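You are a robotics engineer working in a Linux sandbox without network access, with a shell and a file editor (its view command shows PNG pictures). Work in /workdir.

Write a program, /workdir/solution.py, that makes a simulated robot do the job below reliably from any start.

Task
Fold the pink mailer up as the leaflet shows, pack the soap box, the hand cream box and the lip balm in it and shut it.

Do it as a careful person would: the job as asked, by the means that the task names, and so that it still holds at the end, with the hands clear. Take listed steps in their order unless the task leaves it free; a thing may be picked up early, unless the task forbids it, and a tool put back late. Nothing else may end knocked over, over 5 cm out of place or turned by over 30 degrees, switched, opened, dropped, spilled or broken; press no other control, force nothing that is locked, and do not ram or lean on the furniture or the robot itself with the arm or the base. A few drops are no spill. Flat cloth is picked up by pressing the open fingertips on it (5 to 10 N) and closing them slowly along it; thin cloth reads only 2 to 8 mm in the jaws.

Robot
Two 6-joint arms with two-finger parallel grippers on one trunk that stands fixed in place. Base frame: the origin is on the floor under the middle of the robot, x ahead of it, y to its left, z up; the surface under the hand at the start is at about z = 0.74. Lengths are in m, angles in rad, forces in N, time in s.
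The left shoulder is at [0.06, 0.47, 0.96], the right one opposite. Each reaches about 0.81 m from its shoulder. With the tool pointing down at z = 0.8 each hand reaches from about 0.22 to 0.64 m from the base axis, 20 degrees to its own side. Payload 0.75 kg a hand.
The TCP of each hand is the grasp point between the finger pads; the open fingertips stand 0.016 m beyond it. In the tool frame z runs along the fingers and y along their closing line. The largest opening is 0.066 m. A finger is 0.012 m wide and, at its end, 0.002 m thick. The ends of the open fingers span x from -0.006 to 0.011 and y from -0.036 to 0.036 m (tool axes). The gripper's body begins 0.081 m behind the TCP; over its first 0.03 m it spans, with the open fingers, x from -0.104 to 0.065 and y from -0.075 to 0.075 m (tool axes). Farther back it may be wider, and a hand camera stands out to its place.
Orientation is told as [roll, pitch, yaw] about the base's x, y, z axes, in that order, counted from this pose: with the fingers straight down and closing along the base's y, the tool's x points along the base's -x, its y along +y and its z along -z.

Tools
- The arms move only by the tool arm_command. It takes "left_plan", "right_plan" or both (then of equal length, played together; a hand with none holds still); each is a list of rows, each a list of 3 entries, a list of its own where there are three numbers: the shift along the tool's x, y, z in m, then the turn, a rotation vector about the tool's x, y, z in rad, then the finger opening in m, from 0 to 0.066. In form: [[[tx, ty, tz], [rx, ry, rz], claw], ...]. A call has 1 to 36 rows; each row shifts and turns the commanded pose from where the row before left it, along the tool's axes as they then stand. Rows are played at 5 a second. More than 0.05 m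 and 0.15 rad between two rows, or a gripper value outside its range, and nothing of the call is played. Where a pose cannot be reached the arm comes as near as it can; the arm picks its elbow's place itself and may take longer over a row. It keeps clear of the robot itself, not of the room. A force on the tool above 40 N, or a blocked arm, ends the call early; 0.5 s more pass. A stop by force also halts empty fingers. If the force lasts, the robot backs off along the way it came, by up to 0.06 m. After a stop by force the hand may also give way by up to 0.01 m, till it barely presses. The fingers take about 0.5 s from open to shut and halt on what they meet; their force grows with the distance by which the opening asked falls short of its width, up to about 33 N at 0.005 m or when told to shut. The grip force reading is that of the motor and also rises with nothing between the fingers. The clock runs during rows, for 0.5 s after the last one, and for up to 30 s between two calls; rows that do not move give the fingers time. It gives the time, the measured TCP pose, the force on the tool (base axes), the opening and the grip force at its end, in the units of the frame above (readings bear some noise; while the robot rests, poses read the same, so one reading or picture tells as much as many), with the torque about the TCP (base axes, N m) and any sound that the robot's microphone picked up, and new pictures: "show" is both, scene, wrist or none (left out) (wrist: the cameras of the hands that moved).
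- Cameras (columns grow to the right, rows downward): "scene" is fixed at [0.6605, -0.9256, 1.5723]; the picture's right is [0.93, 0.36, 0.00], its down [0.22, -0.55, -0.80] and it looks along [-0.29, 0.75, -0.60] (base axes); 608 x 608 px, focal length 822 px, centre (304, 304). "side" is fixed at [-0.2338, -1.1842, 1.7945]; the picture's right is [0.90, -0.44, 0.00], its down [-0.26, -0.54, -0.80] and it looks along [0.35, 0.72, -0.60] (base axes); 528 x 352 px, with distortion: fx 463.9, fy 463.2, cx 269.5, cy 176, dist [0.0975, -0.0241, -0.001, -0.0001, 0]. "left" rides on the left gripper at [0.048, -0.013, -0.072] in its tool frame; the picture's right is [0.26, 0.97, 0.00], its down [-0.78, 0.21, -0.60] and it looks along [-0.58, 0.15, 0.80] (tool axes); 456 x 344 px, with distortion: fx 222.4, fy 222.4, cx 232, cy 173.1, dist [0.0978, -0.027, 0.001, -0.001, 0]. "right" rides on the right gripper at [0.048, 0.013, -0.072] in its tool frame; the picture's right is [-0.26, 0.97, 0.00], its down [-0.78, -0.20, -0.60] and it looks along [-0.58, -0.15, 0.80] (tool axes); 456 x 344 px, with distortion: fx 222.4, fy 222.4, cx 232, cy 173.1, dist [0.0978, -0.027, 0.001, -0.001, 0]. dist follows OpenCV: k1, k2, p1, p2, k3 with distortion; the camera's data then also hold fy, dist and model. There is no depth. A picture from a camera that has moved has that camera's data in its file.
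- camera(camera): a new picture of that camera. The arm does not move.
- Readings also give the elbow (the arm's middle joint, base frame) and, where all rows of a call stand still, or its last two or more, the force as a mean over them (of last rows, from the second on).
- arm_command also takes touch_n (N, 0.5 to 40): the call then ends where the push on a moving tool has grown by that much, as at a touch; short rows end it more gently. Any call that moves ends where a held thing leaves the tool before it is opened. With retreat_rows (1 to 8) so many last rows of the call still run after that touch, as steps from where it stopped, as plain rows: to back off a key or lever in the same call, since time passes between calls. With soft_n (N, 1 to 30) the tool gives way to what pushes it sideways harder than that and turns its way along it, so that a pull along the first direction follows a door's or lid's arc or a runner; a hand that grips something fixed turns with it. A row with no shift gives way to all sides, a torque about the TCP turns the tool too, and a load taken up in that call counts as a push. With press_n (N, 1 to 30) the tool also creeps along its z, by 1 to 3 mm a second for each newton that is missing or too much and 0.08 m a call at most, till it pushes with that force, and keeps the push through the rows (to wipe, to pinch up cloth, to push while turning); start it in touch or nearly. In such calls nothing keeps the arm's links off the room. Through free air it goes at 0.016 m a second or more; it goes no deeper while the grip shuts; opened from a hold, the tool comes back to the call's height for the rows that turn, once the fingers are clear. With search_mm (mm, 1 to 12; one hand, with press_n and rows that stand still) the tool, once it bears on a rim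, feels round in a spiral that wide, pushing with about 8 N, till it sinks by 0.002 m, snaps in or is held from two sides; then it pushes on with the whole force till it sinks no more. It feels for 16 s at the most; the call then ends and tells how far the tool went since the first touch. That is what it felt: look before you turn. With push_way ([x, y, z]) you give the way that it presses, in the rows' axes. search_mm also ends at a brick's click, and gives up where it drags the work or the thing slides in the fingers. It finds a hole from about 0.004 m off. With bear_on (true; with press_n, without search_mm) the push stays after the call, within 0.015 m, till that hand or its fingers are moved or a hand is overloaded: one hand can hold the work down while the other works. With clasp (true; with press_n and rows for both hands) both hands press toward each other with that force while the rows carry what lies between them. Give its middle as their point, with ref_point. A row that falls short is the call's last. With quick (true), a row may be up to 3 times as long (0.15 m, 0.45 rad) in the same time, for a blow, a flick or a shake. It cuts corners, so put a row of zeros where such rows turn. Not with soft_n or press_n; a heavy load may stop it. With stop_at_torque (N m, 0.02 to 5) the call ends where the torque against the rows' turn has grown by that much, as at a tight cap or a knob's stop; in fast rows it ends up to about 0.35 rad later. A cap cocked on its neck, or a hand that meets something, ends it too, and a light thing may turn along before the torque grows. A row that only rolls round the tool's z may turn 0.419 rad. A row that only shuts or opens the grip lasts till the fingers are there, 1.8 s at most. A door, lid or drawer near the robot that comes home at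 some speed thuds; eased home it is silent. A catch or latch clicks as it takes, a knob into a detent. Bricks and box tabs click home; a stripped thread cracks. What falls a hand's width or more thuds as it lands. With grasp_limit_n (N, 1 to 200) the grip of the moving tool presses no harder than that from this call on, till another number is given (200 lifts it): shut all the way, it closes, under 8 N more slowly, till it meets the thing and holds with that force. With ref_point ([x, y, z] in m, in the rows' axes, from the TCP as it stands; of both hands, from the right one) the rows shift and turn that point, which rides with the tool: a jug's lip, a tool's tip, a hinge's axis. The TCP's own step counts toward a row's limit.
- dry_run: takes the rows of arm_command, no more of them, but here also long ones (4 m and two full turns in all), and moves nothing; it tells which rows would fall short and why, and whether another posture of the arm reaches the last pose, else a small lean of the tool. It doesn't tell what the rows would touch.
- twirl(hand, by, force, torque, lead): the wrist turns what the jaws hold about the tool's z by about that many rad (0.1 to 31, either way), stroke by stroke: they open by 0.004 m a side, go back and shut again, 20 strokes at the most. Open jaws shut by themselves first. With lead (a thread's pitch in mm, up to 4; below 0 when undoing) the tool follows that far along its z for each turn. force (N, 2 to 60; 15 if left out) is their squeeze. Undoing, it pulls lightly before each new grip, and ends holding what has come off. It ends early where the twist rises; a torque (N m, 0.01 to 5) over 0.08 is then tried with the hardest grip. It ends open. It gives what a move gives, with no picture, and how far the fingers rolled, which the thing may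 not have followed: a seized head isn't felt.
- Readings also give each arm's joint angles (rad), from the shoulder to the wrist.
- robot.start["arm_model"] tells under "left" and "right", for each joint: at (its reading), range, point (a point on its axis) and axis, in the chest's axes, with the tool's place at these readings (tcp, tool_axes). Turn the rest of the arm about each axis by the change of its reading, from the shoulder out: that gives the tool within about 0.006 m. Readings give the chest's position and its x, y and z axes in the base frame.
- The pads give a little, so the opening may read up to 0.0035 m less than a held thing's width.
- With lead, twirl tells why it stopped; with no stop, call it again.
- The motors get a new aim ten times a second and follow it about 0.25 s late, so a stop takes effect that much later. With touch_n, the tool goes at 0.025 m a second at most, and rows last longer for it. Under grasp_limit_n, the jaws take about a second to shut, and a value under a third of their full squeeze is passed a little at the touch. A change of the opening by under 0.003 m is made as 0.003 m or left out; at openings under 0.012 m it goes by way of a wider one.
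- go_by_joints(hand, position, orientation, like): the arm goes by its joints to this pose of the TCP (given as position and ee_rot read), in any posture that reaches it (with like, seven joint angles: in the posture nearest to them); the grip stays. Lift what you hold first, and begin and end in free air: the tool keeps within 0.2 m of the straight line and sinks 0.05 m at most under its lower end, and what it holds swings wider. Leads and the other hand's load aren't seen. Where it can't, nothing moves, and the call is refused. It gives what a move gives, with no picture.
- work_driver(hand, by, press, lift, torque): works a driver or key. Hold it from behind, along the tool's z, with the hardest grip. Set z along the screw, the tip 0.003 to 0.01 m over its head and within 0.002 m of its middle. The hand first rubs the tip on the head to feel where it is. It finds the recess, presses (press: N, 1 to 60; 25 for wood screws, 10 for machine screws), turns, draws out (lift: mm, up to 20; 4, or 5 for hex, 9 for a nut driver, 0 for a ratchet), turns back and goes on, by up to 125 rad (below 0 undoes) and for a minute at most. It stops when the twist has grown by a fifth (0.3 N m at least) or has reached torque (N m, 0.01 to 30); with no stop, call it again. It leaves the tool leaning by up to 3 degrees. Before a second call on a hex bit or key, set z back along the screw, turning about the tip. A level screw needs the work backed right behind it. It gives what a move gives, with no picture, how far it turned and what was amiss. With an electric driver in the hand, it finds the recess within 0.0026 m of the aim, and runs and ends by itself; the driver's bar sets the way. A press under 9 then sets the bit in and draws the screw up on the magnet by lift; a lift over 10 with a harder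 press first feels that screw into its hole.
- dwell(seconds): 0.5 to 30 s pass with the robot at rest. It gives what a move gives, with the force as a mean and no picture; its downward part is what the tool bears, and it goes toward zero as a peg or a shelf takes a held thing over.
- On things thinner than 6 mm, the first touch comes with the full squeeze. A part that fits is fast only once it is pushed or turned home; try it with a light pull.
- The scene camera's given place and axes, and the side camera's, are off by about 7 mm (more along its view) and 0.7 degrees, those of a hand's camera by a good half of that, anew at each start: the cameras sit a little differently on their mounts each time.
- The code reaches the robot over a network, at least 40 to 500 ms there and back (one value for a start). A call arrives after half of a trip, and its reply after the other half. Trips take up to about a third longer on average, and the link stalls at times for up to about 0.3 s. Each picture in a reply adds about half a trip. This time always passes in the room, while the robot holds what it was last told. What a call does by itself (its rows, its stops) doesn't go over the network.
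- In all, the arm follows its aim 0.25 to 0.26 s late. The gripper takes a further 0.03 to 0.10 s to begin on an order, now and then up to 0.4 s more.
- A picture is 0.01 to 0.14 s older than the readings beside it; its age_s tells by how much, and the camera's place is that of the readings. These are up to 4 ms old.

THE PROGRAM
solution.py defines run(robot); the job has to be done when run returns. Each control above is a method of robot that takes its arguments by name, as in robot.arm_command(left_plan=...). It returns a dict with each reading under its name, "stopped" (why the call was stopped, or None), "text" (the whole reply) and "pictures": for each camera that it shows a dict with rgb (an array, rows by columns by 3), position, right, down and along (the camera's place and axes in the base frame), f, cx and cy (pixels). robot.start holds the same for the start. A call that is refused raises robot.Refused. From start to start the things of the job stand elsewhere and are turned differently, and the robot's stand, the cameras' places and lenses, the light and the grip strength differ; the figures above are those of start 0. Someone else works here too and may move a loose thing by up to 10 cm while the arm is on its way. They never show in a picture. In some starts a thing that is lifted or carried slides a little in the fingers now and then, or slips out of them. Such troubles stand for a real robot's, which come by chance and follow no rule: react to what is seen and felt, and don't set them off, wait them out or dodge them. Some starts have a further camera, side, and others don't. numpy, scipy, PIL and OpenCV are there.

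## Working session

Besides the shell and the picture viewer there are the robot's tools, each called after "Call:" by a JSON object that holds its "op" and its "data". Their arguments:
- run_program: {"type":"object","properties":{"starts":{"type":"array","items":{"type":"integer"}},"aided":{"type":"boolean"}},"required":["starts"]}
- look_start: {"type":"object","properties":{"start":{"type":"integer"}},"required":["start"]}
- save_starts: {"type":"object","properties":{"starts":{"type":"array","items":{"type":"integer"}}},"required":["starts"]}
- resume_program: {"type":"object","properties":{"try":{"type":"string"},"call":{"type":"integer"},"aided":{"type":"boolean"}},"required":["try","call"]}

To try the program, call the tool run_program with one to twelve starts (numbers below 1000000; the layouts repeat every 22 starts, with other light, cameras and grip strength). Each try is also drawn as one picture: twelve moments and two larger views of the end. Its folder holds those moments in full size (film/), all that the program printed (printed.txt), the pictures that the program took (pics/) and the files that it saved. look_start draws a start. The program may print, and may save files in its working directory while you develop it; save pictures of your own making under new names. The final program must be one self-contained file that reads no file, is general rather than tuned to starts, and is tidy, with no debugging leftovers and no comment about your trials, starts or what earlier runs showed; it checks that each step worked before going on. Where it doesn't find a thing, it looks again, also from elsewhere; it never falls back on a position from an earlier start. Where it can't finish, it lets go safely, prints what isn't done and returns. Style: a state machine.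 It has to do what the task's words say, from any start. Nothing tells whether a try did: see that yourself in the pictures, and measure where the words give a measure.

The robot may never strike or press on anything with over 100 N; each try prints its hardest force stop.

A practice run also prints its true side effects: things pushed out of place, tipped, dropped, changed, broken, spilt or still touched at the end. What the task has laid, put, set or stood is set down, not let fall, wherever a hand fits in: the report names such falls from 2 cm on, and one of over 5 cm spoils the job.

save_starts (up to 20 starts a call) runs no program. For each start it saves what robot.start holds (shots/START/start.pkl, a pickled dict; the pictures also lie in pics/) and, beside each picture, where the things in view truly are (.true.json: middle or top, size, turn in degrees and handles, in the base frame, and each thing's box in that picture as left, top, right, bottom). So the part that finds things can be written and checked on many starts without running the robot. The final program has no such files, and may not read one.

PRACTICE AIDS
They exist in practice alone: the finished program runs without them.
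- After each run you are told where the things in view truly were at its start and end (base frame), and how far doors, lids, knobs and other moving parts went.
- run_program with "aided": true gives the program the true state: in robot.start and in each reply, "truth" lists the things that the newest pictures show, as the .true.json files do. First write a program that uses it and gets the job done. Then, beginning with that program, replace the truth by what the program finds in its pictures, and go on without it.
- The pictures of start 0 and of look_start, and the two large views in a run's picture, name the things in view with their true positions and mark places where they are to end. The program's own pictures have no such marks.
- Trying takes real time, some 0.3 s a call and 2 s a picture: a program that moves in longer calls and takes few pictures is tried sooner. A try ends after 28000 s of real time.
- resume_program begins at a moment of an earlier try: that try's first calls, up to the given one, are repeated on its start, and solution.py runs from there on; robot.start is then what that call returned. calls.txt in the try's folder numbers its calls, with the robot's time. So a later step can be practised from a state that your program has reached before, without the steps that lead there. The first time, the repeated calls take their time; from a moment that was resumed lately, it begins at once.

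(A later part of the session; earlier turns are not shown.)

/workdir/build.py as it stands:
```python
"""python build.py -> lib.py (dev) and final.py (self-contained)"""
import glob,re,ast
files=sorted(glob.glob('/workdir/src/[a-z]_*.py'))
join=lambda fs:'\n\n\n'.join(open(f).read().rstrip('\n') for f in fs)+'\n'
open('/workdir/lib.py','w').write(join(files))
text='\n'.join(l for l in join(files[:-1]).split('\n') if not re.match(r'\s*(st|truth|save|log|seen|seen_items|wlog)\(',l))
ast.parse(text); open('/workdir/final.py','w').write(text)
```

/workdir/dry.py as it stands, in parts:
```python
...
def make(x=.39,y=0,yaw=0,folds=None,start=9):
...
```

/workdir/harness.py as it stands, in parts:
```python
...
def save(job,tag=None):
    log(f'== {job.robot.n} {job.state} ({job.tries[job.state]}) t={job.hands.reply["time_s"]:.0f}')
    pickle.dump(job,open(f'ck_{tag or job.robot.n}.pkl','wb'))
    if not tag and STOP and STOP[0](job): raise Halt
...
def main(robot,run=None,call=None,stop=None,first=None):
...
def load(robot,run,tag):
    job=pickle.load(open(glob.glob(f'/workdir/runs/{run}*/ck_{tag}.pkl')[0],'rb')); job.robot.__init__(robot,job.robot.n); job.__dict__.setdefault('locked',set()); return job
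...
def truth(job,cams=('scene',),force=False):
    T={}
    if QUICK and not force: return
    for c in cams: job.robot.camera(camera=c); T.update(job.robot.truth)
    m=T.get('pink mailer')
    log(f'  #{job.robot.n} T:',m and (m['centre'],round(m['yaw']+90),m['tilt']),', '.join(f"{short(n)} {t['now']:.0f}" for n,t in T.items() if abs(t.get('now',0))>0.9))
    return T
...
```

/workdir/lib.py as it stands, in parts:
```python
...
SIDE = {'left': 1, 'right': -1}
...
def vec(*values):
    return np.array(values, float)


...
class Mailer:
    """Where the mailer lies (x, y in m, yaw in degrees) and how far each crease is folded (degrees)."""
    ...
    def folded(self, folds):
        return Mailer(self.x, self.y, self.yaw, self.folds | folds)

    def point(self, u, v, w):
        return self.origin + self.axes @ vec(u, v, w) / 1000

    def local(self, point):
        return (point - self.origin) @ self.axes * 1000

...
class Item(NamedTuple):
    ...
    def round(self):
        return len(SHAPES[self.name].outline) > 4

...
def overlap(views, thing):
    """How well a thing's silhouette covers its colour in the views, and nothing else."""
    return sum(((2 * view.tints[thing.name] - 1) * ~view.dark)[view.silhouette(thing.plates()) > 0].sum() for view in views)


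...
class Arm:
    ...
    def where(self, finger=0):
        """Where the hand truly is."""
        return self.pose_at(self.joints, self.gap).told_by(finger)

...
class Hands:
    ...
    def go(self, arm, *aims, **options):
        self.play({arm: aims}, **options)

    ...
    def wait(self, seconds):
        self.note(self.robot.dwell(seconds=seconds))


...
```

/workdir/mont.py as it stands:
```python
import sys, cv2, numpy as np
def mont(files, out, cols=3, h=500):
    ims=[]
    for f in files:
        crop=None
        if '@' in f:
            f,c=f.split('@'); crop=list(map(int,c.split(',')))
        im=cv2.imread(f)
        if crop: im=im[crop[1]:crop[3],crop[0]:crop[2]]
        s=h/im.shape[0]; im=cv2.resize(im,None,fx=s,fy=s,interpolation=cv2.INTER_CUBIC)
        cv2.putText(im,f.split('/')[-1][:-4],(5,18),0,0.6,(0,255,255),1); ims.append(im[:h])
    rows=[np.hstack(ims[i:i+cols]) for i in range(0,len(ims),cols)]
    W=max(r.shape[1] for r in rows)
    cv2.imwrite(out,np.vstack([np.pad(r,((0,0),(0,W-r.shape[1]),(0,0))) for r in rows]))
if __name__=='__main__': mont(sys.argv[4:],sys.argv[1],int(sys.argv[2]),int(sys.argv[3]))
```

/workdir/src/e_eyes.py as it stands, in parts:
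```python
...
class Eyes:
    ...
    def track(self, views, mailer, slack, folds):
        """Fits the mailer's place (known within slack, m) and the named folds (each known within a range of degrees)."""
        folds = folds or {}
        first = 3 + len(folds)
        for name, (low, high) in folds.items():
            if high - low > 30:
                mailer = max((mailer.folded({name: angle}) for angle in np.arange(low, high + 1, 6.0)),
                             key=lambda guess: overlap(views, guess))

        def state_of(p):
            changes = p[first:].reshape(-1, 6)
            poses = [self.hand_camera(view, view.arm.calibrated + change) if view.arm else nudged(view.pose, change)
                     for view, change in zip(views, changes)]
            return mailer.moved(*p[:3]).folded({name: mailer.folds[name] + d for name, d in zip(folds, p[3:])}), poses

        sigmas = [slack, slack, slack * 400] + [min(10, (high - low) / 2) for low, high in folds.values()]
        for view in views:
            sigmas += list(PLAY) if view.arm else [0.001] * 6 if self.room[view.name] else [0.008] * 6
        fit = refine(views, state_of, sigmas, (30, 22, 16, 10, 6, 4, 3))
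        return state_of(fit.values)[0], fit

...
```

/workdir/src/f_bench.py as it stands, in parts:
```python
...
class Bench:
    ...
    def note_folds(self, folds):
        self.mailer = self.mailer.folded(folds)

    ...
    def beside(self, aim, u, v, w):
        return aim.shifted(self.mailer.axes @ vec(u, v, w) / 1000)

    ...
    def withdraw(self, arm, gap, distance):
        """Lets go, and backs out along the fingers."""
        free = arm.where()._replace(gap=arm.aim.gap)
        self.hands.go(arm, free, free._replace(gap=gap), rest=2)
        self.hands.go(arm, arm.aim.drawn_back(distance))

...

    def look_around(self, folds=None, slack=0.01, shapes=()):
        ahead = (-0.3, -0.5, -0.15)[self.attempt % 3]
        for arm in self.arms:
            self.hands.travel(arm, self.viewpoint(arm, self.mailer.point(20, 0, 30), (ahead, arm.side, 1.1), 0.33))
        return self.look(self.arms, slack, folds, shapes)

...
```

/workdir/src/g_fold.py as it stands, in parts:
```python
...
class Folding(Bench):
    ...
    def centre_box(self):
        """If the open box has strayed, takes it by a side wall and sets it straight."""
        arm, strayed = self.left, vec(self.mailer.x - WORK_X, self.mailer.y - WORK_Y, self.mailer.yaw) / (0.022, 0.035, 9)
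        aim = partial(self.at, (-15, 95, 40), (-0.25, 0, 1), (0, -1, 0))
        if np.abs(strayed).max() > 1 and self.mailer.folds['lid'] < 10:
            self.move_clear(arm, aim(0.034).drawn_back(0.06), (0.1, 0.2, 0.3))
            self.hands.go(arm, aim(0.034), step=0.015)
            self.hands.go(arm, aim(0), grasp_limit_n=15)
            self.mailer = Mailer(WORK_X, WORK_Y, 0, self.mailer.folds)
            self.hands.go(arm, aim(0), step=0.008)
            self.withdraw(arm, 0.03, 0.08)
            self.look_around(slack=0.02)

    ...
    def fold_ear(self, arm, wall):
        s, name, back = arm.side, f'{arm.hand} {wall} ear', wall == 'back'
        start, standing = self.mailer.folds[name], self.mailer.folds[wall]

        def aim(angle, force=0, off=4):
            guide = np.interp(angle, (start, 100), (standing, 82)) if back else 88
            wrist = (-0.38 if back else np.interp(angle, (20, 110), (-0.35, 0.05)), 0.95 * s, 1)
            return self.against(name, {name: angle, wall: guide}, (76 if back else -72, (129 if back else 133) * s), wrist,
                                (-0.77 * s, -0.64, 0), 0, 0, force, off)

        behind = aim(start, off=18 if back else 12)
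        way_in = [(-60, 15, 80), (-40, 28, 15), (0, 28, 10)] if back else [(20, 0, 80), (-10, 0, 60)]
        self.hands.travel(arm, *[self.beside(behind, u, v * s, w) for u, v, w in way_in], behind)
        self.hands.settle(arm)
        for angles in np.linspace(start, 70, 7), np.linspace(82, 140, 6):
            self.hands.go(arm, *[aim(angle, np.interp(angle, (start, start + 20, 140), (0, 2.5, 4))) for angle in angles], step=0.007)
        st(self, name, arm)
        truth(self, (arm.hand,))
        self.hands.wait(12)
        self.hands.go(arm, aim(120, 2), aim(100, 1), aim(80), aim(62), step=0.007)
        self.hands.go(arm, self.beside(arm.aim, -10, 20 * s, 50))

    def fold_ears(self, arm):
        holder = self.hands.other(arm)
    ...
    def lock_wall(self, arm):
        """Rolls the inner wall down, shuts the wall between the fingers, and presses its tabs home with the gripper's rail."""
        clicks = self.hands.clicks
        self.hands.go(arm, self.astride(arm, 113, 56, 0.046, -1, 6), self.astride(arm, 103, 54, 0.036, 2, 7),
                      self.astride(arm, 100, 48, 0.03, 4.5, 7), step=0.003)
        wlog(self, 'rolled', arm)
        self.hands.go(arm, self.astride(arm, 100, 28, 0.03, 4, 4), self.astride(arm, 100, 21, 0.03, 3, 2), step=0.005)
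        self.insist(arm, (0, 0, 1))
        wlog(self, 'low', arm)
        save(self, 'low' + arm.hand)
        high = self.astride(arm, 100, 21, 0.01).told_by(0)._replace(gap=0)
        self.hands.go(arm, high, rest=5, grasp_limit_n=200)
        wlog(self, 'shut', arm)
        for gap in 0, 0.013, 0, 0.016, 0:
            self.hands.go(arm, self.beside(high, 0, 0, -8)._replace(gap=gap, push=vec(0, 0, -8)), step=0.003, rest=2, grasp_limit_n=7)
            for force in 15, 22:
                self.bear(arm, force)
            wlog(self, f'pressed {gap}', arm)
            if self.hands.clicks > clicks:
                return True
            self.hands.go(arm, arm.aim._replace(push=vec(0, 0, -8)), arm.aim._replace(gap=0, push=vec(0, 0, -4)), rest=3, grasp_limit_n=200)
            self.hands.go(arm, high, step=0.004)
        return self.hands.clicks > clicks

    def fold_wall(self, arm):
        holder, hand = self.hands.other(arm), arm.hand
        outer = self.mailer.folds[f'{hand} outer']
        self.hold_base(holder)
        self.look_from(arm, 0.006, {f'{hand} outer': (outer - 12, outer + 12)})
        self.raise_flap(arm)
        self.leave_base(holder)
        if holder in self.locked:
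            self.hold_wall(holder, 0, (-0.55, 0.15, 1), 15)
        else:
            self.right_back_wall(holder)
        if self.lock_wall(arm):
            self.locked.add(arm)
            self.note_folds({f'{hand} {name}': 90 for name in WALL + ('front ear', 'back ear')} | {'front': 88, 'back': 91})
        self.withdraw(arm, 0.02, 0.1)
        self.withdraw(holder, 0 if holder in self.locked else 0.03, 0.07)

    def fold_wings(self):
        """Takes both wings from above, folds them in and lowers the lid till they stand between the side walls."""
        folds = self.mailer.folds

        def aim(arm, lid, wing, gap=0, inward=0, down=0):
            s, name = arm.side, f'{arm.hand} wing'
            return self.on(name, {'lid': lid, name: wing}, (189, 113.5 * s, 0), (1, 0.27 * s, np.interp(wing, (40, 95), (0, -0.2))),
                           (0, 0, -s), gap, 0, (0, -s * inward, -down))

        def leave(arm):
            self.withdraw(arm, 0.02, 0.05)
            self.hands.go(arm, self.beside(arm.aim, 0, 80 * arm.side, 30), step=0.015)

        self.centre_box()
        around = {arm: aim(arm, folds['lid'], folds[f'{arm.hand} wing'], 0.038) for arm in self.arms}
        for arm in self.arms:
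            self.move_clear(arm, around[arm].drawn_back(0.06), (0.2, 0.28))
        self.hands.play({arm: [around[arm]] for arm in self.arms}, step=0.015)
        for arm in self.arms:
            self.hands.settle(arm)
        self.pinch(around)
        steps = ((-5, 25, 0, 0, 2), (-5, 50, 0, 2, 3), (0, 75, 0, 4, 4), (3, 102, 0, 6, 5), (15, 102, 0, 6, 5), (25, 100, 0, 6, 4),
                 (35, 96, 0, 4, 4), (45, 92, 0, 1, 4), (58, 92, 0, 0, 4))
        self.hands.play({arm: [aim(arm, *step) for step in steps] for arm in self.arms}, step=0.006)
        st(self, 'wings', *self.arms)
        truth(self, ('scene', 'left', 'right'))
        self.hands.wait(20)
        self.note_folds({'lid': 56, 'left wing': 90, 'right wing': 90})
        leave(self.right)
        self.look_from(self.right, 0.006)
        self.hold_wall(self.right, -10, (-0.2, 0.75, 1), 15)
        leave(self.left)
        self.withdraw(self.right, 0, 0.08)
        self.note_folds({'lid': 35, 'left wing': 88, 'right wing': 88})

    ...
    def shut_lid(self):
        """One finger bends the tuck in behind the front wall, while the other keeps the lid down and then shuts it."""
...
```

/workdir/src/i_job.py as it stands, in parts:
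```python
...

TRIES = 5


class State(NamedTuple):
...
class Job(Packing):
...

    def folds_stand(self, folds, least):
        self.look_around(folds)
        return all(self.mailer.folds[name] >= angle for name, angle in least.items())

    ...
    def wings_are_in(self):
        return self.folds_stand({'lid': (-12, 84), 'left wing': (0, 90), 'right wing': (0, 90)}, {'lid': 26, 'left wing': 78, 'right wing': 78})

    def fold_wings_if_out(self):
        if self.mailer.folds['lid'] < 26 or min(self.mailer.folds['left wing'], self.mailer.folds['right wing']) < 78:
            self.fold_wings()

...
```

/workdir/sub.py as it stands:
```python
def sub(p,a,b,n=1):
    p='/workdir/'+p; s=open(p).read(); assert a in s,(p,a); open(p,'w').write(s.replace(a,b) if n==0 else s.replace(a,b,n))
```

View /workdir/v/a.png

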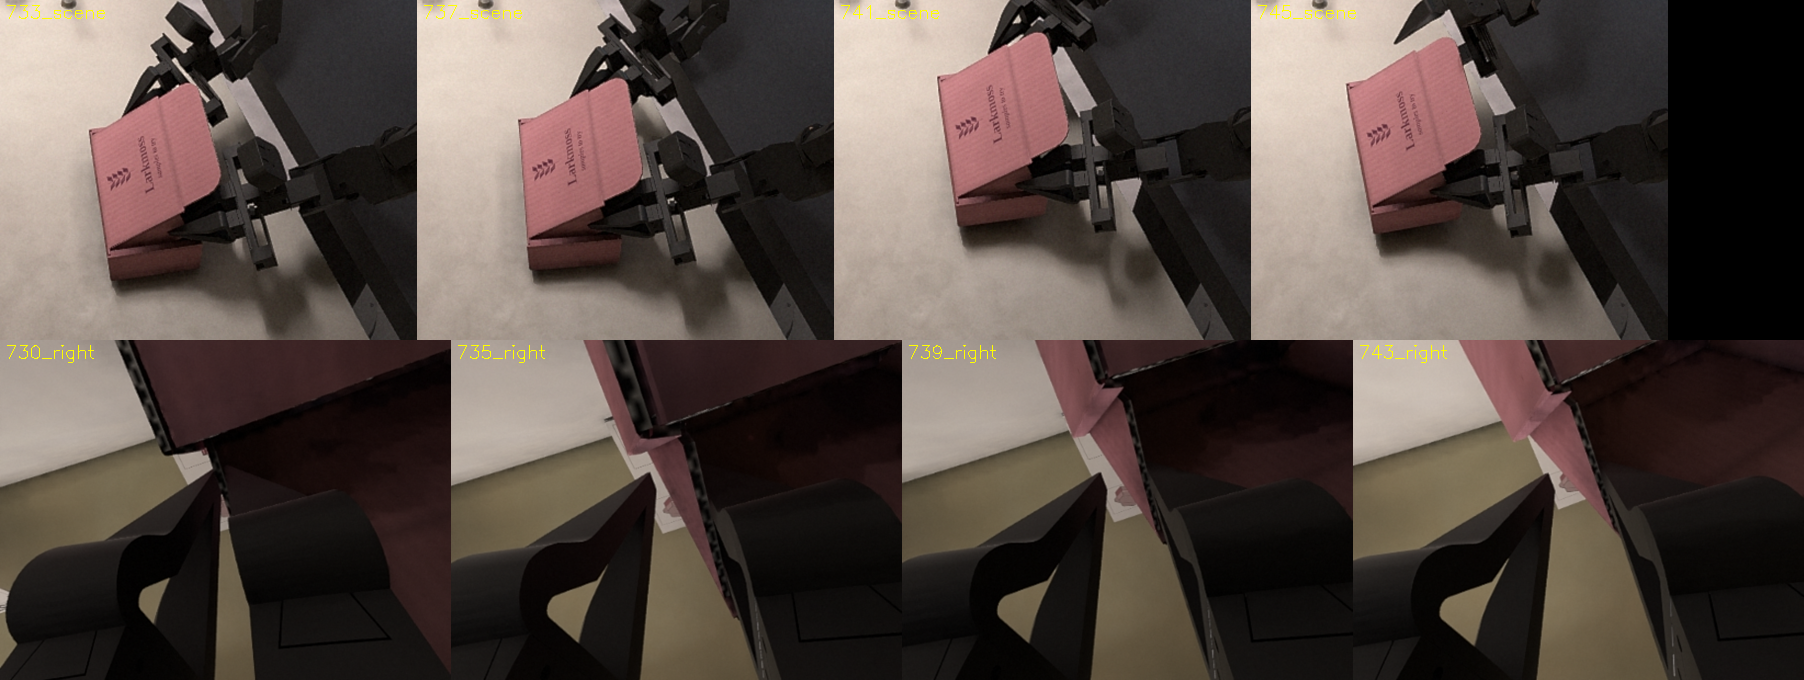

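```bash
cd /workdir
cat > e1.py <<'E'
from sub import sub
g='src/g_fold.py'
sub(g,"""        self.withdraw(arm, 0.02, 0.1)
        self.withdraw(holder, 0 if holder in self.locked else 0.03, 0.07)
""","""        if holder not in self.locked:
            self.withdraw(holder, 0.03, 0.07)
        self.withdraw(arm, 0.02, 0.1)
        if holder in self.locked:
            self.withdraw(holder, 0, 0.07)
""")
sub(g,"""        def aim(arm, lid, wing, gap=0, inward=0, down=0):""","""        def aim(arm, lid, wing, gap=0, inward=0, down=0, slant=0.2):""")
sub(g,"(40, 95), (0, -0.2))","(40, 95), (0, -slant))")
sub(g,"""            self.withdraw(arm, 0.02, 0.05)
            self.hands.go(arm, self.beside(arm.aim, 0, 80 * arm.side, 30), step=0.015)
""","""            self.withdraw(arm, 0.024, 0.05)
            self.hands.go(arm, self.beside(arm.aim, -15, 0, 15), self.beside(arm.aim, -15, 50 * arm.side, 25), step=0.01, touch_n=15)
            self.hands.go(arm, self.beside(arm.aim, 0, 50 * arm.side, 15))
""")
sub(g,"""        leave(self.right)
""","""        self.hands.go(self.left, aim(self.left, 57, 90, 0, 0, 4, 0), step=0.006)
        self.hands.go(self.left, self.left.where()._replace(gap=0, push=vec(0, 0, -4)))
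        leave(self.right)
        truth(self)
""")
sub(g,"""        folds = self.mailer.folds

        def aim(arm, lid""","""        def aim(arm, lid""")
sub(g,"""        self.centre_box()
        around = {""","""        self.centre_box()
        folds = self.mailer.folds
        around = {""")
sub(g,"""        save(self, 'low' + arm.hand)
""","")
sub('src/f_bench.py',"""        ahead = (-0.3, -0.5, -0.15)[self.attempt % 3]
""","""        ahead, height = (-0.3, -0.5, -0.15)[self.attempt % 3], 110 if self.mailer.folds['right top'] > 80 else 30
""")
sub('src/f_bench.py',"self.mailer.point(20, 0, 30), (ahead,","self.mailer.point(20, 0, height), (ahead,")
E
python e1.py && python build.py && cat > t23.py <<'E'
import dry,sys
from dry import *
F={'front':88,'back':90,'lid':-8,'left wing':10,'right wing':0}|{f'{h} {w}':90 for h in SIDE for w in('front ear','back ear','outer','top','inner')}
for x in .382,.42:
  print('wings',x); j=make(x,.02,0,F,7); j.look_around(); j.fold_wings(); j.look_around(); j.shut_lid(); j.look_around()
E
python t23.py | awk '{k=$1 $2; if(!(k in s)){s[k]=1; print}; if(NF<3) delete s}' | sed 's/f[+-]\(tip\)\?|[A-Za-z. ]* -[012],\?//g' | grep "|\|Q6\|MISS\|wings 0" | cut -c1-190
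```

```text
wings 0.382
fold_wings:1476 l  [  72.   37.  120. -110.   65.  163.]      wrist|platform 11
fold_wings:1476 r  [  74.   41.  112. -106.   64.  157.]      wrist|platform 11
withdraw:1008 r  [  74.   41.  112. -106.   64.  157.]      wrist|platform 11
withdraw:1009 r  [  81.   37.  117. -100.   67.  157.]  cam|platform -3, wrist|platform 12
leave:1462 r  [  82.   28.  129. -100.   68.  161.]  cam|platform -10
leave:1463 r  [  81.   20.  140. -103.   68.  165.]  cam|platform 7
withdraw:1009 l  [ 81.  36. 116. -89.  70. 150.]  cam|platform -0
leave:1462 l  [ 83.  26. 128. -88.  71. 153.]  cam|platform -6
leave:1463 l  [ 81.  19. 139. -91.  70. 157.]  cam|platform 13
crease_tuck:1501 l  [  37.   43.  124.  132.   85. -117.]      f+|L.wing 3
shut_lid:1526 l  [ 58.  31.  87. -13.  50. 156.]  f+|tuck 6
shut_lid:1527 l  [ 59.  32.  89. -14.  47. 158.]   f+|tuck 4, f-|lid 5
bear:965 l  [ 60.  34.  91. -15.  43. 161.]   cam|tuck -1,  rail|tuck -1
let_go:996 l  [ 60.  26.  87. -13.  55. 157.]   cam|tuck -1,  rail|tuck -1, f+|tuck 1
wings 0.42
move_clear:961 r MISS 6 [ 34.  46.  42.  17.  90. -55.]  
crease_tuck:1501 l  [  34.   45.  117.  128.   82. -112.]      f+|L.wing 3
shut_lid:1526 l  [ 54.  35.  81. -11.  52. 151.]  f+|tuck 6
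shut_lid:1527 l  [ 55.  36.  83. -12.  49. 153.]   f+|tuck 4, f-|lid 5
bear:965 l  [ 56.  37.  85. -13.  45. 155.]   cam|tuck -1,  rail|tuck -1
let_go:996 l  [ 56.  30.  81. -11.  57. 152.]   cam|tuck -1,  rail|tuck -1, f+|tuck 1
```

```bash
cd /workdir && cat > e1.py <<'E'
from sub import sub
g='src/g_fold.py'
sub(g,"""            self.withdraw(arm, 0.024, 0.05)
            self.hands.go(arm, self.beside(arm.aim, -15, 0, 15), self.beside(arm.aim, -15, 50 * arm.side, 25), step=0.01, touch_n=15)
""","""            self.withdraw(arm, 0.024, 0.025)
            self.hands.go(arm, self.beside(arm.aim, -35, 0, 28), self.beside(arm.aim, -35, 50 * arm.side, 42), step=0.01, touch_n=15)
""")
sub(g,"/ (0.022, 0.035, 9)","/ (0.015, 0.03, 7)")
E
python e1.py && python build.py && sed -i 's/in .382,.42/in .387,/' t23.py && python t23.py | grep "leave\|withdraw" | cut -c1-150; cat > solution.py <<'E'
import sys; sys.path.insert(0,'/workdir')
from harness import *
def run(robot):
    main(robot,'075_start7',663,stop=lambda j: j.tries[j.state]>=2)
E
```

```text
withdraw:1008 l  [  53.   33.   96.  -16.   43. -116.]  f+tip|L.front ear -1, f-tip|L.front ear -1, f+|L.front ear -1, f-|L.front ear -1, f+|L.inner -
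withdraw:1008 r  [  71.   41.  110. -108.   62.  156.]  f-tip|R.wing -1, f+tip|R.wing -1, f+|R.wing -0, f-|R.wing -0
leave:1462 r  [  78.   26.  127. -103.   66.  158.]  cam|platform 6
withdraw:1008 l  [ 71.  40. 111. -97.  65. 150.]  f+tip|L.wing -1, f-tip|L.wing -1, f+|L.wing -1, f-|L.wing -1
leave:1462 l  [ 79.  25. 128. -92.  69. 151.]  cam|platform 9
withdraw:1008 r  [ 41.  29. 108.  63.  22. -17.]  f-tip|R.top -1
```

Call:
{"op": "resume_program", "data": {"try": "075_start7", "call": 663, "aided": true}}

```text
start 7: the program ran to its end; ended at 1365 s after 59 calls; force stops 0; side effects: none; picture: runs/077_start7/film.png
truly, at the start (base frame, m): pink mailer middle [0.304, 0.03, 0.741], turned -102.0 degrees; soap box middle [0.313, -0.315, 0.748], turned 43.0 degrees; pink mailer inside top [0.308, 0.029, 0.743], turned -102.0 degrees; hand cream box middle [0.394, -0.226, 0.748], turned 86.0 degrees; lip balm middle [0.484, 0.231, 0.748], turned -93.0 degrees; pink mailer right back ear middle [0.363, -0.106, 0.741], turned to 0.0 degrees (shut 90.0, open 0.0); pink mailer front wall middle [0.219, 0.049, 0.741], turned to 0.0 degrees (shut 90.0, open 0.0); pink mailer right wall top middle [0.269, -0.131, 0.741], turned to 0.0 degrees (shut 90.0, open 0.0); pink mailer right outer wall middle [0.276, -0.097, 0.741], turned to -0.0 degrees (shut 90.0, open 0.0); pink mailer right inner wall middle [0.261, -0.165, 0.741], turned to 0.0 degrees (shut 90.0, open 0.0); pink mailer left outer wall middle [0.332, 0.157, 0.741], turned to -0.0 degrees (shut 90.0, open 0.0); pink mailer left front ear middle [0.246, 0.165, 0.741], turned to -0.0 degrees (shut 90.0, open 0.0); pink mailer back wall middle [0.391, 0.011, 0.741], turned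 to -0.0 degrees (shut 90.0, open 0.0); pink mailer left wall top middle [0.34, 0.191, 0.741], turned to 0.0 degrees (shut 90.0, open 0.0); pink mailer right lid wing middle [0.451, -0.116, 0.741], turned to 0.0 degrees (shut 90.0, open 0.0); pink mailer left back ear middle [0.415, 0.128, 0.741], turned to 0.0 degrees (shut 90.0, open 0.0)
truly, at the end (base frame, m): pink mailer middle [0.389, 0.008, 0.741], turned -67.0 degrees; soap box middle [0.394, 0.005, 0.751], turned -145.0 degrees; pink mailer inside top [0.392, 0.009, 0.743], turned -67.0 degrees; hand cream box middle [0.373, 0.034, 0.751], turned 35.0 degrees; lip balm middle [0.354, 0.058, 0.76], turned 135.0 degrees; pink mailer tuck flap middle [0.372, 0.001, 0.921], turned to -1.2 degrees (shut 90.0, open 0.0); pink mailer left lid wing middle [0.36, 0.092, 0.839], turned to 85.9 degrees (shut 90.0, open 0.0); pink mailer right lid wing middle [0.428, -0.072, 0.839], turned to 86.2 degrees (shut 90.0, open 0.0); pink mailer left wall top middle [0.352, 0.095, 0.805], turned to 89.8 degrees (shut 90.0, open 0.0); pink mailer right wall top middle [0.425, -0.08, 0.805], turned to 80.3 degrees (shut 90.0, open 0.0); pink mailer lid middle [0.413, 0.018, 0.851], turned to 31.5 degrees (shut 90.0, open 0.0); pink mailer left outer wall middle [0.351, 0.099, 0.773], turned to 89.5 degrees (shut 90.0, open 0.0); pink mailer left inner wall middle [0.354, 0.092, 0.774], turned to 89.6 degrees (shut 90.0, open 0.0); pink mailer right inner wall middle [0.424, -0.077, 0.775], turned to 99.0 degrees (shut 90.0, open 0.0); pink mailer right outer wall middle [0.427, -0.083, 0.773], turned to 89.6 degrees (shut 90.0, open 0.0); pink mailer front wall middle [0.336, -0.014, 0.773], turned to 89.5 degrees (shut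 90.0, open 0.0)
truly, parts that move: pink mailer right back ear turns from 90 (shut) to 0 (open) degrees: 0 at the start, 0 to 89.5 on the way, 89.5 at the end; pink mailer front wall turns from 90 (shut) to 0 (open) degrees: 0 at the start, 0 to 89.5 on the way, 89.5 at the end; pink mailer right wall top turns from 90 (shut) to 0 (open) degrees: 0 at the start, 0 to 80.3 on the way, 80.3 at the end; pink mailer right outer wall turns from 90 (shut) to 0 (open) degrees: -0 at the start, -0 to 89.7 on the way, 89.6 at the end; pink mailer right inner wall turns from 90 (shut) to 0 (open) degrees: 0 at the start, 0 to 99 on the way, 99 at the end; pink mailer left outer wall turns from 90 (shut) to 0 (open) degrees: -0 at the start, -0 to 89.6 on the way, 89.5 at the end; pink mailer left front ear turns from 90 (shut) to 0 (open) degrees: -0 at the start, -0 to 89.5 on the way, 89.5 at the end; pink mailer back wall turns from 90 (shut) to 0 (open) degrees: -0 at the start, -0 to 91.2 on the way, 91 at the end
fold the lid's wings in: the fingers missed the card
```

```bash
cd /workdir && cat runs/077_start7/log.txt | sed 's/   */ /g; s/\[ /[/g' | cut -c1-190; P=runs/077_start7/pics; ls $P/*png | tr '\n' ' ' | sed 's/runs.077_start7.pics.//g'; ls runs/077_start7/film
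```

```text
== 663 fold the lid's wings in (0) t=1228
#667 pinched l tip [71. 113.5 131.3] lag [0.5 -0.3 1.6] F [0.3 1.9 6.6] gap 2.0
#667 pinched r tip [76.2 -114.3 130.5] lag [-0.7 0.8 1.4] F [4.1 0.6 4.1] gap 2.0
#668 wings l tip [-17.2 79.9 80.4] lag [3.7 6.5 1.4] F [-0.2 -3.7 1.8] gap 3.4
#668 wings r tip [-17.2 -81.8 80.6] lag [3.7 -4.6 1.2] F [0.5 2.6 5. ] gap 4.0
 #671 T: ([0.406, 0.023, 0.741], -1, 0) L.lid wing 90, R.lid wing 90, L.top 90, R.top 80, R.inner 99, L.inner 89, L.outer 90, R.outer 90, L.back ear 90, R.back ear 90, lid 54, front 89
 #679 T: ([0.406, 0.021, 0.741], 1, 0) L.lid wing 88, L.top 90, L.inner 89, L.outer 90, lid 54, front 89, back 91, R.lid wing 88, R.top 80, R.outer 90
 #683 SEEN 0.402 0.024 1 share 0.80 n 577 err -4 3 0| R.top 90/80
 land 1 [-2.7 -2.4 -5.1] [-1.3 -1.4 5.1]
 #703 SEEN 0.404 0.024 1 share 0.90 n 1072 err -2 3 -0| L.wing 84/86 R.top 90/80 R.inner 90/99 R.wing 65/86
== 703 fold the lid's wings in (1) t=1321
#709 pinched l tip [-8.3 79.9 110.6] lag [7.4 9.8 -2. ] F [1.1 -9.6 -0.1] gap 4.3
#709 pinched r tip [-8.1 -82.8 113.9] lag [9.2 -15.1 -4. ] F [-1.7 7.2 0.4] gap 8.5
MISHAP the fingers missed the card
 #721 SEEN 0.388 0.009 22 share 0.91 n 914 err -1 1 -1| lid 36/32 L.wing 87/86 R.top 90/80 R.inner 90/99 R.wing 53/86
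== 721 fold the lid's wings in (2) t=1362
HALT
 #722 T: ([0.389, 0.008, 0.741], 23, 0) tuck flap -1, L.lid wing 86, R.lid wing 86, L.top 90, R.top 80, lid 32, L.outer 90, L.inner 90, R.inner 99, R.outer 90, front 90
723_right.png 729_scene.png 730_left.png 731_right.png 739_scene.png 741_scene.png 742_side.png 743_right.png 760_scene.png 761_side.png 762_left.png 763_right.png 778_scene.png 779_side.png 780_left.png 781_right.png 782_scene.png 00_1229s.png
01_1246s.png
02_1246s.png
03_1278s.png
04_1285s.png
05_1285s.png
06_1321s.png
07_1321s.png
08_1362s.png
09_1364s.png
10_1364s.png
11_1365s.png
```

```bash
cd /workdir && P=runs/077_start7; python mont.py v/a.png 2 500 $P/seen_703_left.jpg $P/seen_703_right.jpg $P/seen_703_scene.jpg@250,150,850,700 $P/seen_703_side.jpg
```

```text
(no output)
```

View /workdir/v/a.png

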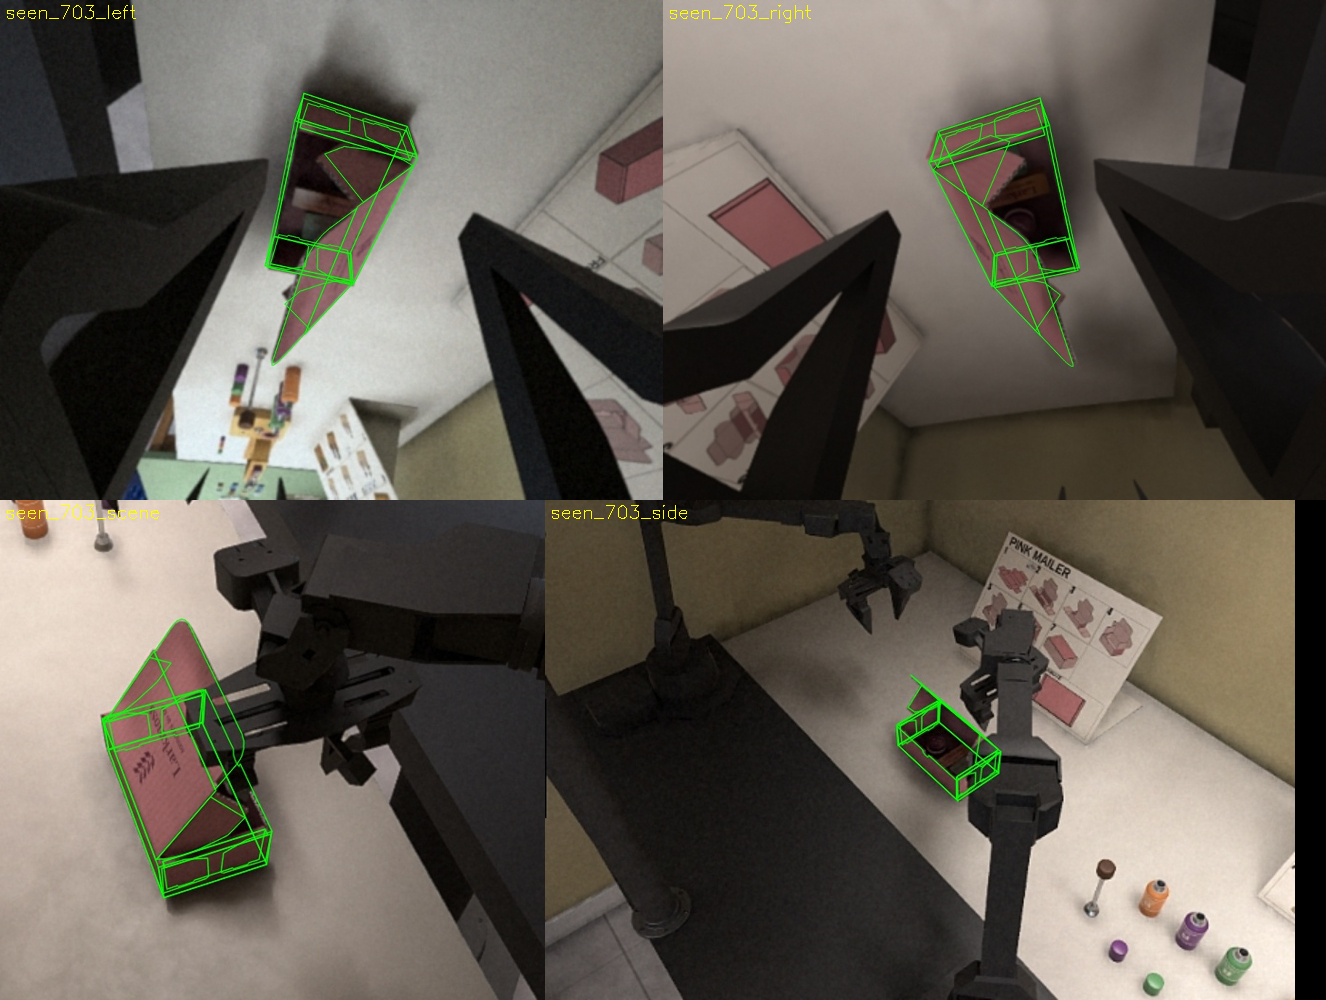

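```bash
cd /workdir && cat > e1.py <<'E'
from sub import sub
g='src/g_fold.py'
sub('src/f_bench.py',"""    def look_around(self, folds=None, slack=0.01, shapes=()):
        ahead, height = (-0.3, -0.5, -0.15)[self.attempt % 3], 110 if self.mailer.folds['right top'] > 80 else 30
""","""    def look_around(self, folds=None, slack=0.01, shapes=(), from_front=False):
        ahead, aside = (-0.6, 0.42) if from_front else ((-0.3, -0.5, -0.15)[self.attempt % 3], 1)
        height = 100 if self.mailer.folds['right top'] > 80 else 30
""")
sub('src/f_bench.py',"(ahead, arm.side, 1.1), 0.33))","(ahead, aside * arm.side, 1.1), 0.33))")
sub('src/e_eyes.py',"""                mailer = max((mailer.folded({name: angle}) for angle in np.arange(low, high + 1, 6.0)),
                             key=lambda guess: overlap(views, guess))""","""                guesses = [mailer.folded({name: angle}) for angle in np.arange(low, high + 1, 6.0)]
                mailer = max(guesses, key=lambda guess: overlap(views, guess) - abs(guess.folds[name] - mailer.folds[name]))""")
sub('src/i_job.py',"""    def folds_stand(self, folds, least):
        self.look_around(folds)""","""    def folds_stand(self, folds, least, from_front=False):
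        self.look_around(folds, from_front=from_front)""")
sub('src/i_job.py',"""{'lid': 26, 'left wing': 78, 'right wing': 78})""","""WINGS_IN, from_front=True)""")
sub('src/i_job.py',"""        if self.mailer.folds['lid'] < 26 or min(self.mailer.folds['left wing'], self.mailer.folds['right wing']) < 78:""","""        if any(self.mailer.folds[name] < angle for name, angle in WINGS_IN.items()):""")
sub('src/i_job.py',"TRIES = 5\n","TRIES = 5\nWINGS_IN = {'lid': 24, 'left wing': 72, 'right wing': 72}\n")
sub(g,"""            if self.hands.clicks > clicks:
                return True
            self.hands.go(arm, arm.aim._replace(push""","""            if self.hands.clicks > clicks:
                self.hands.go(arm, arm.aim._replace(gap=0.018))
                self.hands.wait(10)
                wlog(self, 'seated', arm)
                return True
            self.hands.go(arm, arm.aim._replace(push""")
sub(g,"""        self.hands.go(arm, self.beside(arm.aim, -10, 20 * s, 50))
""","""        self.hands.go(arm, self.beside(arm.aim, -10, 20 * s, 50))
        self.note_folds({name: 76 if back else 86})
""")
E
python e1.py && python build.py && cat > solution.py <<'E'
import sys; sys.path.insert(0,'/workdir')
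from harness import *
def first(j):
    j.note_folds({'left wing':88,'right wing':88}); j.tries[j.state]=0
def run(robot):
    main(robot,'077_start7',703,stop=lambda j: j.tries[j.state]>=1,first=first)
E
```

```text
(no output)
```

Call:
{"op": "resume_program", "data": {"try": "077_start7", "call": 703, "aided": true}}

```text
start 7: the program ran to its end; ended at 1439 s after 44 calls; force stops 0; side effects: none; picture: runs/078_start7/film.png
truly, at the start (base frame, m): pink mailer middle [0.304, 0.03, 0.741], turned -102.0 degrees; soap box middle [0.313, -0.315, 0.748], turned 43.0 degrees; pink mailer inside top [0.308, 0.029, 0.743], turned -102.0 degrees; hand cream box middle [0.394, -0.226, 0.748], turned 86.0 degrees; lip balm middle [0.484, 0.231, 0.748], turned -93.0 degrees; pink mailer right back ear middle [0.363, -0.106, 0.741], turned to 0.0 degrees (shut 90.0, open 0.0); pink mailer front wall middle [0.219, 0.049, 0.741], turned to 0.0 degrees (shut 90.0, open 0.0); pink mailer right wall top middle [0.269, -0.131, 0.741], turned to 0.0 degrees (shut 90.0, open 0.0); pink mailer right outer wall middle [0.276, -0.097, 0.741], turned to -0.0 degrees (shut 90.0, open 0.0); pink mailer right inner wall middle [0.261, -0.165, 0.741], turned to 0.0 degrees (shut 90.0, open 0.0); pink mailer left outer wall middle [0.332, 0.157, 0.741], turned to -0.0 degrees (shut 90.0, open 0.0); pink mailer left front ear middle [0.246, 0.165, 0.741], turned to -0.0 degrees (shut 90.0, open 0.0); pink mailer back wall middle [0.391, 0.011, 0.741], turned to -0.0 degrees (shut 90.0, open 0.0); pink mailer left wall top middle [0.34, 0.191, 0.741], turned to 0.0 degrees (shut 90.0, open 0.0); pink mailer right lid wing middle [0.451, -0.116,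 0.741], turned to 0.0 degrees (shut 90.0, open 0.0); pink mailer left back ear middle [0.415, 0.128, 0.741], turned to 0.0 degrees (shut 90.0, open 0.0)
truly, at the end (base frame, m): pink mailer middle [0.41, 0.019, 0.741], turned -91.0 degrees; soap box middle [0.418, -0.031, 0.751], turned -176.0 degrees; pink mailer right wall top middle [0.408, -0.076, 0.804], turned to 94.7 degrees (shut 90.0, open 0.0); pink mailer left wall top middle [0.412, 0.115, 0.805], turned to 90.0 degrees (shut 90.0, open 0.0); pink mailer right lid wing middle [0.404, -0.068, 0.797], turned to 88.1 degrees (shut 90.0, open 0.0); pink mailer left lid wing middle [0.408, 0.107, 0.797], turned to 88.6 degrees (shut 90.0, open 0.0); pink mailer right outer wall middle [0.408, -0.079, 0.773], turned to 89.6 degrees (shut 90.0, open 0.0); pink mailer left outer wall middle [0.412, 0.118, 0.773], turned to 89.6 degrees (shut 90.0, open 0.0); pink mailer lid middle [0.413, 0.019, 0.82], turned to 72.8 degrees (shut 90.0, open 0.0); pink mailer tuck flap middle [0.358, 0.021, 0.807], turned to 101.8 degrees (shut 90.0, open 0.0); pink mailer front wall middle [0.353, 0.021, 0.773], turned to 88.7 degrees (shut 90.0, open 0.0); pink mailer back wall middle [0.466, 0.018, 0.773], turned to 91.2 degrees (shut 90.0, open 0.0); caddy handle middle [0.375, -0.405, 0.812], turned 180.0 degrees; orange bottle middle [0.455, -0.465, 0.782], turned -90.0 degrees; mailer leaflet middle [0.754, 0.075, 0.873], turned -89.0 degrees; purple cap middle [0.345, -0.485, 0.754], turned 180.0 degrees
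truly, parts that move: pink mailer right back ear turns from 90 (shut) to 0 (open) degrees: 0 at the start, 0 to 89.5 on the way, 89.5 at the end; pink mailer front wall turns from 90 (shut) to 0 (open) degrees: 0 at the start, 0 to 90.2 on the way, 88.7 at the end; pink mailer right wall top turns from 90 (shut) to 0 (open) degrees: 0 at the start, 0 to 95 on the way, 94.7 at the end; pink mailer right outer wall turns from 90 (shut) to 0 (open) degrees: -0 at the start, -0 to 89.7 on the way, 89.6 at the end; pink mailer right inner wall turns from 90 (shut) to 0 (open) degrees: 0 at the start, 0 to 99 on the way, 85.5 at the end; pink mailer left outer wall turns from 90 (shut) to 0 (open) degrees: -0 at the start, -0 to 89.6 on the way, 89.6 at the end; pink mailer left front ear turns from 90 (shut) to 0 (open) degrees: -0 at the start, -0 to 89.5 on the way, 89.5 at the end; pink mailer back wall turns from 90 (shut) to 0 (open) degrees: -0 at the start, -0 to 91.2 on the way, 91.2 at the end
```

```bash
cd /workdir && cat runs/078_start7/log.txt | sed 's/   */ /g; s/\[ /[/g; s/[LR]\.\(top\|inner\|outer\|front ear\|back ear\) [0-9/?]*,\?//g; s/   */ /g' | cut -c1-190; P=runs/078_start7/pics; ls $P/*png | tr '\n' ' ' | sed 's/runs.078_start7.pics.//g'; tail -22 runs/069_start9/log.txt | sed 's/   */ /g; s/\[ /[/g; s/[LR]\.\(top\|inner\|outer\|front ear\|back ear\|lid wing\) [0-9/?]*,\?//g; s/   */ /g' | cut -c1-150
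```

```text
== 703 fold the lid's wings in (0) t=1321
 #709 SEEN 0.403 0.024 1 share 0.92 n 762 err -3 3 -0| L.wing 85/86 R.wing 90/86
== 709 shut the lid (0) t=1328
 land 1 [-2.1 -2.5 -4.5] [-2.5 -3.1 5.9]
 #717 SEEN 0.404 0.023 1 share 1.02 n 834 err -3 2 -0| lid 37/32
#720 pinched l tip [-27.8 41.3 190.2] lag [0.2 0.7 -0.1] F [-1.3 1.9 0.7] gap 2.0
#721 tuck l tip [-43.4 42.3 126.9] lag [-7.2 -0.4 -6.4] F [-5.1 5.4 2.7] gap 2.0
 #729 SEEN 0.407 0.022 -1 share 1.03 n 790 err -3 3 0| lid 42/39 tuck 50/50
#733 tuck in l tip [-40.3 21. 87.3] lag [-3.6 3.9 -9.6] F [-2.9 1.2 8.7] gap 46.0
 #735 T: ([0.41, 0.019, 0.741], -1, 0) R.lid wing 88, tuck flap 119, lid 60, L.lid wing 88, front 90, 
#737 lid l tip [5.9 23.9 83.4] lag [4.5 -0.4 10.6] F [0.8 0.4 8.6] gap 65.9
 #746 SEEN 0.407 0.020 -1 share 0.91 n 935 err -3 1 -0| lid 77/73 tuck 101/102
== 746 fold the lid's wings in (1) t=1436
HALT
 #747 T: ([0.41, 0.019, 0.741], -1, 0) R.lid wing 88, L.lid wing 89, lid 73, tuck flap 102, front 89, back 91
765_right.png 768_scene.png 769_side.png 770_left.png 771_right.png 777_scene.png 778_side.png 779_left.png 789_scene.png 790_side.png 791_left.png 796_scene.png 797_left.png 805_scene.png 806_side.png 807_left.png 808_right.png 809_scene.png #588 tuck in l tip [-58. 25.4 111.4] lag [2.6 -0.4 1.7] F [-3.1 1.7 2.8] gap 44.3
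 #590 T: ([0.413, -0.001, 0.741], -4, 0) tuck flap 77, lid 52, front 90, back 90
#591 tuck in l tip [-44. 23.1 92.9] lag [2.2 2.2 -1.3] F [-5.5 5.4 3.2] gap 44.6
 #593 T: ([0.413, -0.001, 0.741], -4, 0) tuck flap 109, lid 58, front 90, back 89, 
#594 tuck in l tip [-45.3 22.5 81.1] lag [-2.5 2.4 -8.8] F [-3. 2.6 8.4] gap 45.4
 #596 T: ([0.413, -0.001, 0.741], -4, 0) tuck flap 112, lid 67, front 90, back 89
#597 lid l tip [-0.3 27.1 79.4] lag [-4.9 -1.8 0.7] F [3.3 -1.7 4.3] gap 65.9
 #599 T: ([0.413, -0.001, 0.741], -4, 0) tuck flap 101, lid 76, front 89, back 91
#600 lid l tip [-4. 29. 63.5] lag [-3.3 -3.8 1.3] F [0.1 1.8 11.9] gap 65.9
 #602 T: ([0.413, -0.001, 0.741], -4, 0) tuck flap 88, front 89, lid 91, back 91, 
#603 lid l tip [-4.1 29. 63.1] lag [0.1 0.2 0.3] F [-1.7 1.3 28.3] gap 65.9
 #605 T: ([0.413, -0.001, 0.741], -4, 0) tuck flap 88, front 89, lid 91, back 91
 #608 T: ([0.414, -0.001, 0.741], -4, 0) lid 92, front 89, tuck flap 88, back 91, 
 #611 T: ([0.414, -0.001, 0.741], -4, 0) lid 92, front 89, tuck flap 88, back 91
== checkpoint shut call 611 t=1019.0
 #617 SEEN 0.410 -0.004 -4 share 0.86 n 960 err -4 -3 -0| front 88/89 back 91/91 lid 92/92 tuck 90/88 L.wing 89/89 R.wing 89/89
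```

```bash
cd /workdir && P=runs/078_start7/pics; python -c "
import pickle,lib,numpy as np
np.set_printoptions(precision=1,suppress=True)
for f in 'runs/075_start7/views_607.pkl','runs/075_start7/views_663.pkl','runs/078_start7/views_709.pkl','runs/078_start7/views_746.pkl':
    v,m,T=pickle.load(open(f,'rb')); t=T['pink mailer']; M=lib.Mailer(*t['centre'][:2],t['yaw']+90)
    print([(n,M.local(np.array(T[n]['centre'])),round(T[n]['yaw']-M.yaw),T[n].get('tilt')) for n in lib.SHAPES if n in T])
"; python mont.py v/a.png 3 420 $P/770_left.png@110,40,360,260 $P/771_right.png@110,40,360,260 $P/797_left.png $P/807_left.png@110,20,360,260 $P/808_right.png@110,20,360,260
```

```text
[('soap box', array([ 10.1, -49.2,  11. ]), -175, 0), ('hand cream box', array([ 1., -2., 11.]), 0, 0), ('lip balm', array([127.5, 258.8,   8. ]), -98, 0)]
[('soap box', array([ 10., -51.,  11.]), -175, 0), ('hand cream box', array([  2., -12.,  11.]), 0, 0), ('lip balm', array([ 6., 43., 11.]), 124, 0)]
[('soap box', array([  9.1, -50.2,  11. ]), -175, 0), ('hand cream box', array([  1.8, -12. ,  11. ]), 0, 0), ('lip balm', array([ 3.7, 42.9, 11. ]), 125, 0)]
[('soap box', array([  8.9, -49.9,  11. ]), -175, 0), ('hand cream box', array([  1.2, -11. ,  11. ]), 0, 0), ('lip balm', array([ 4.2, 44.1, 11. ]), 125, 0)]
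```

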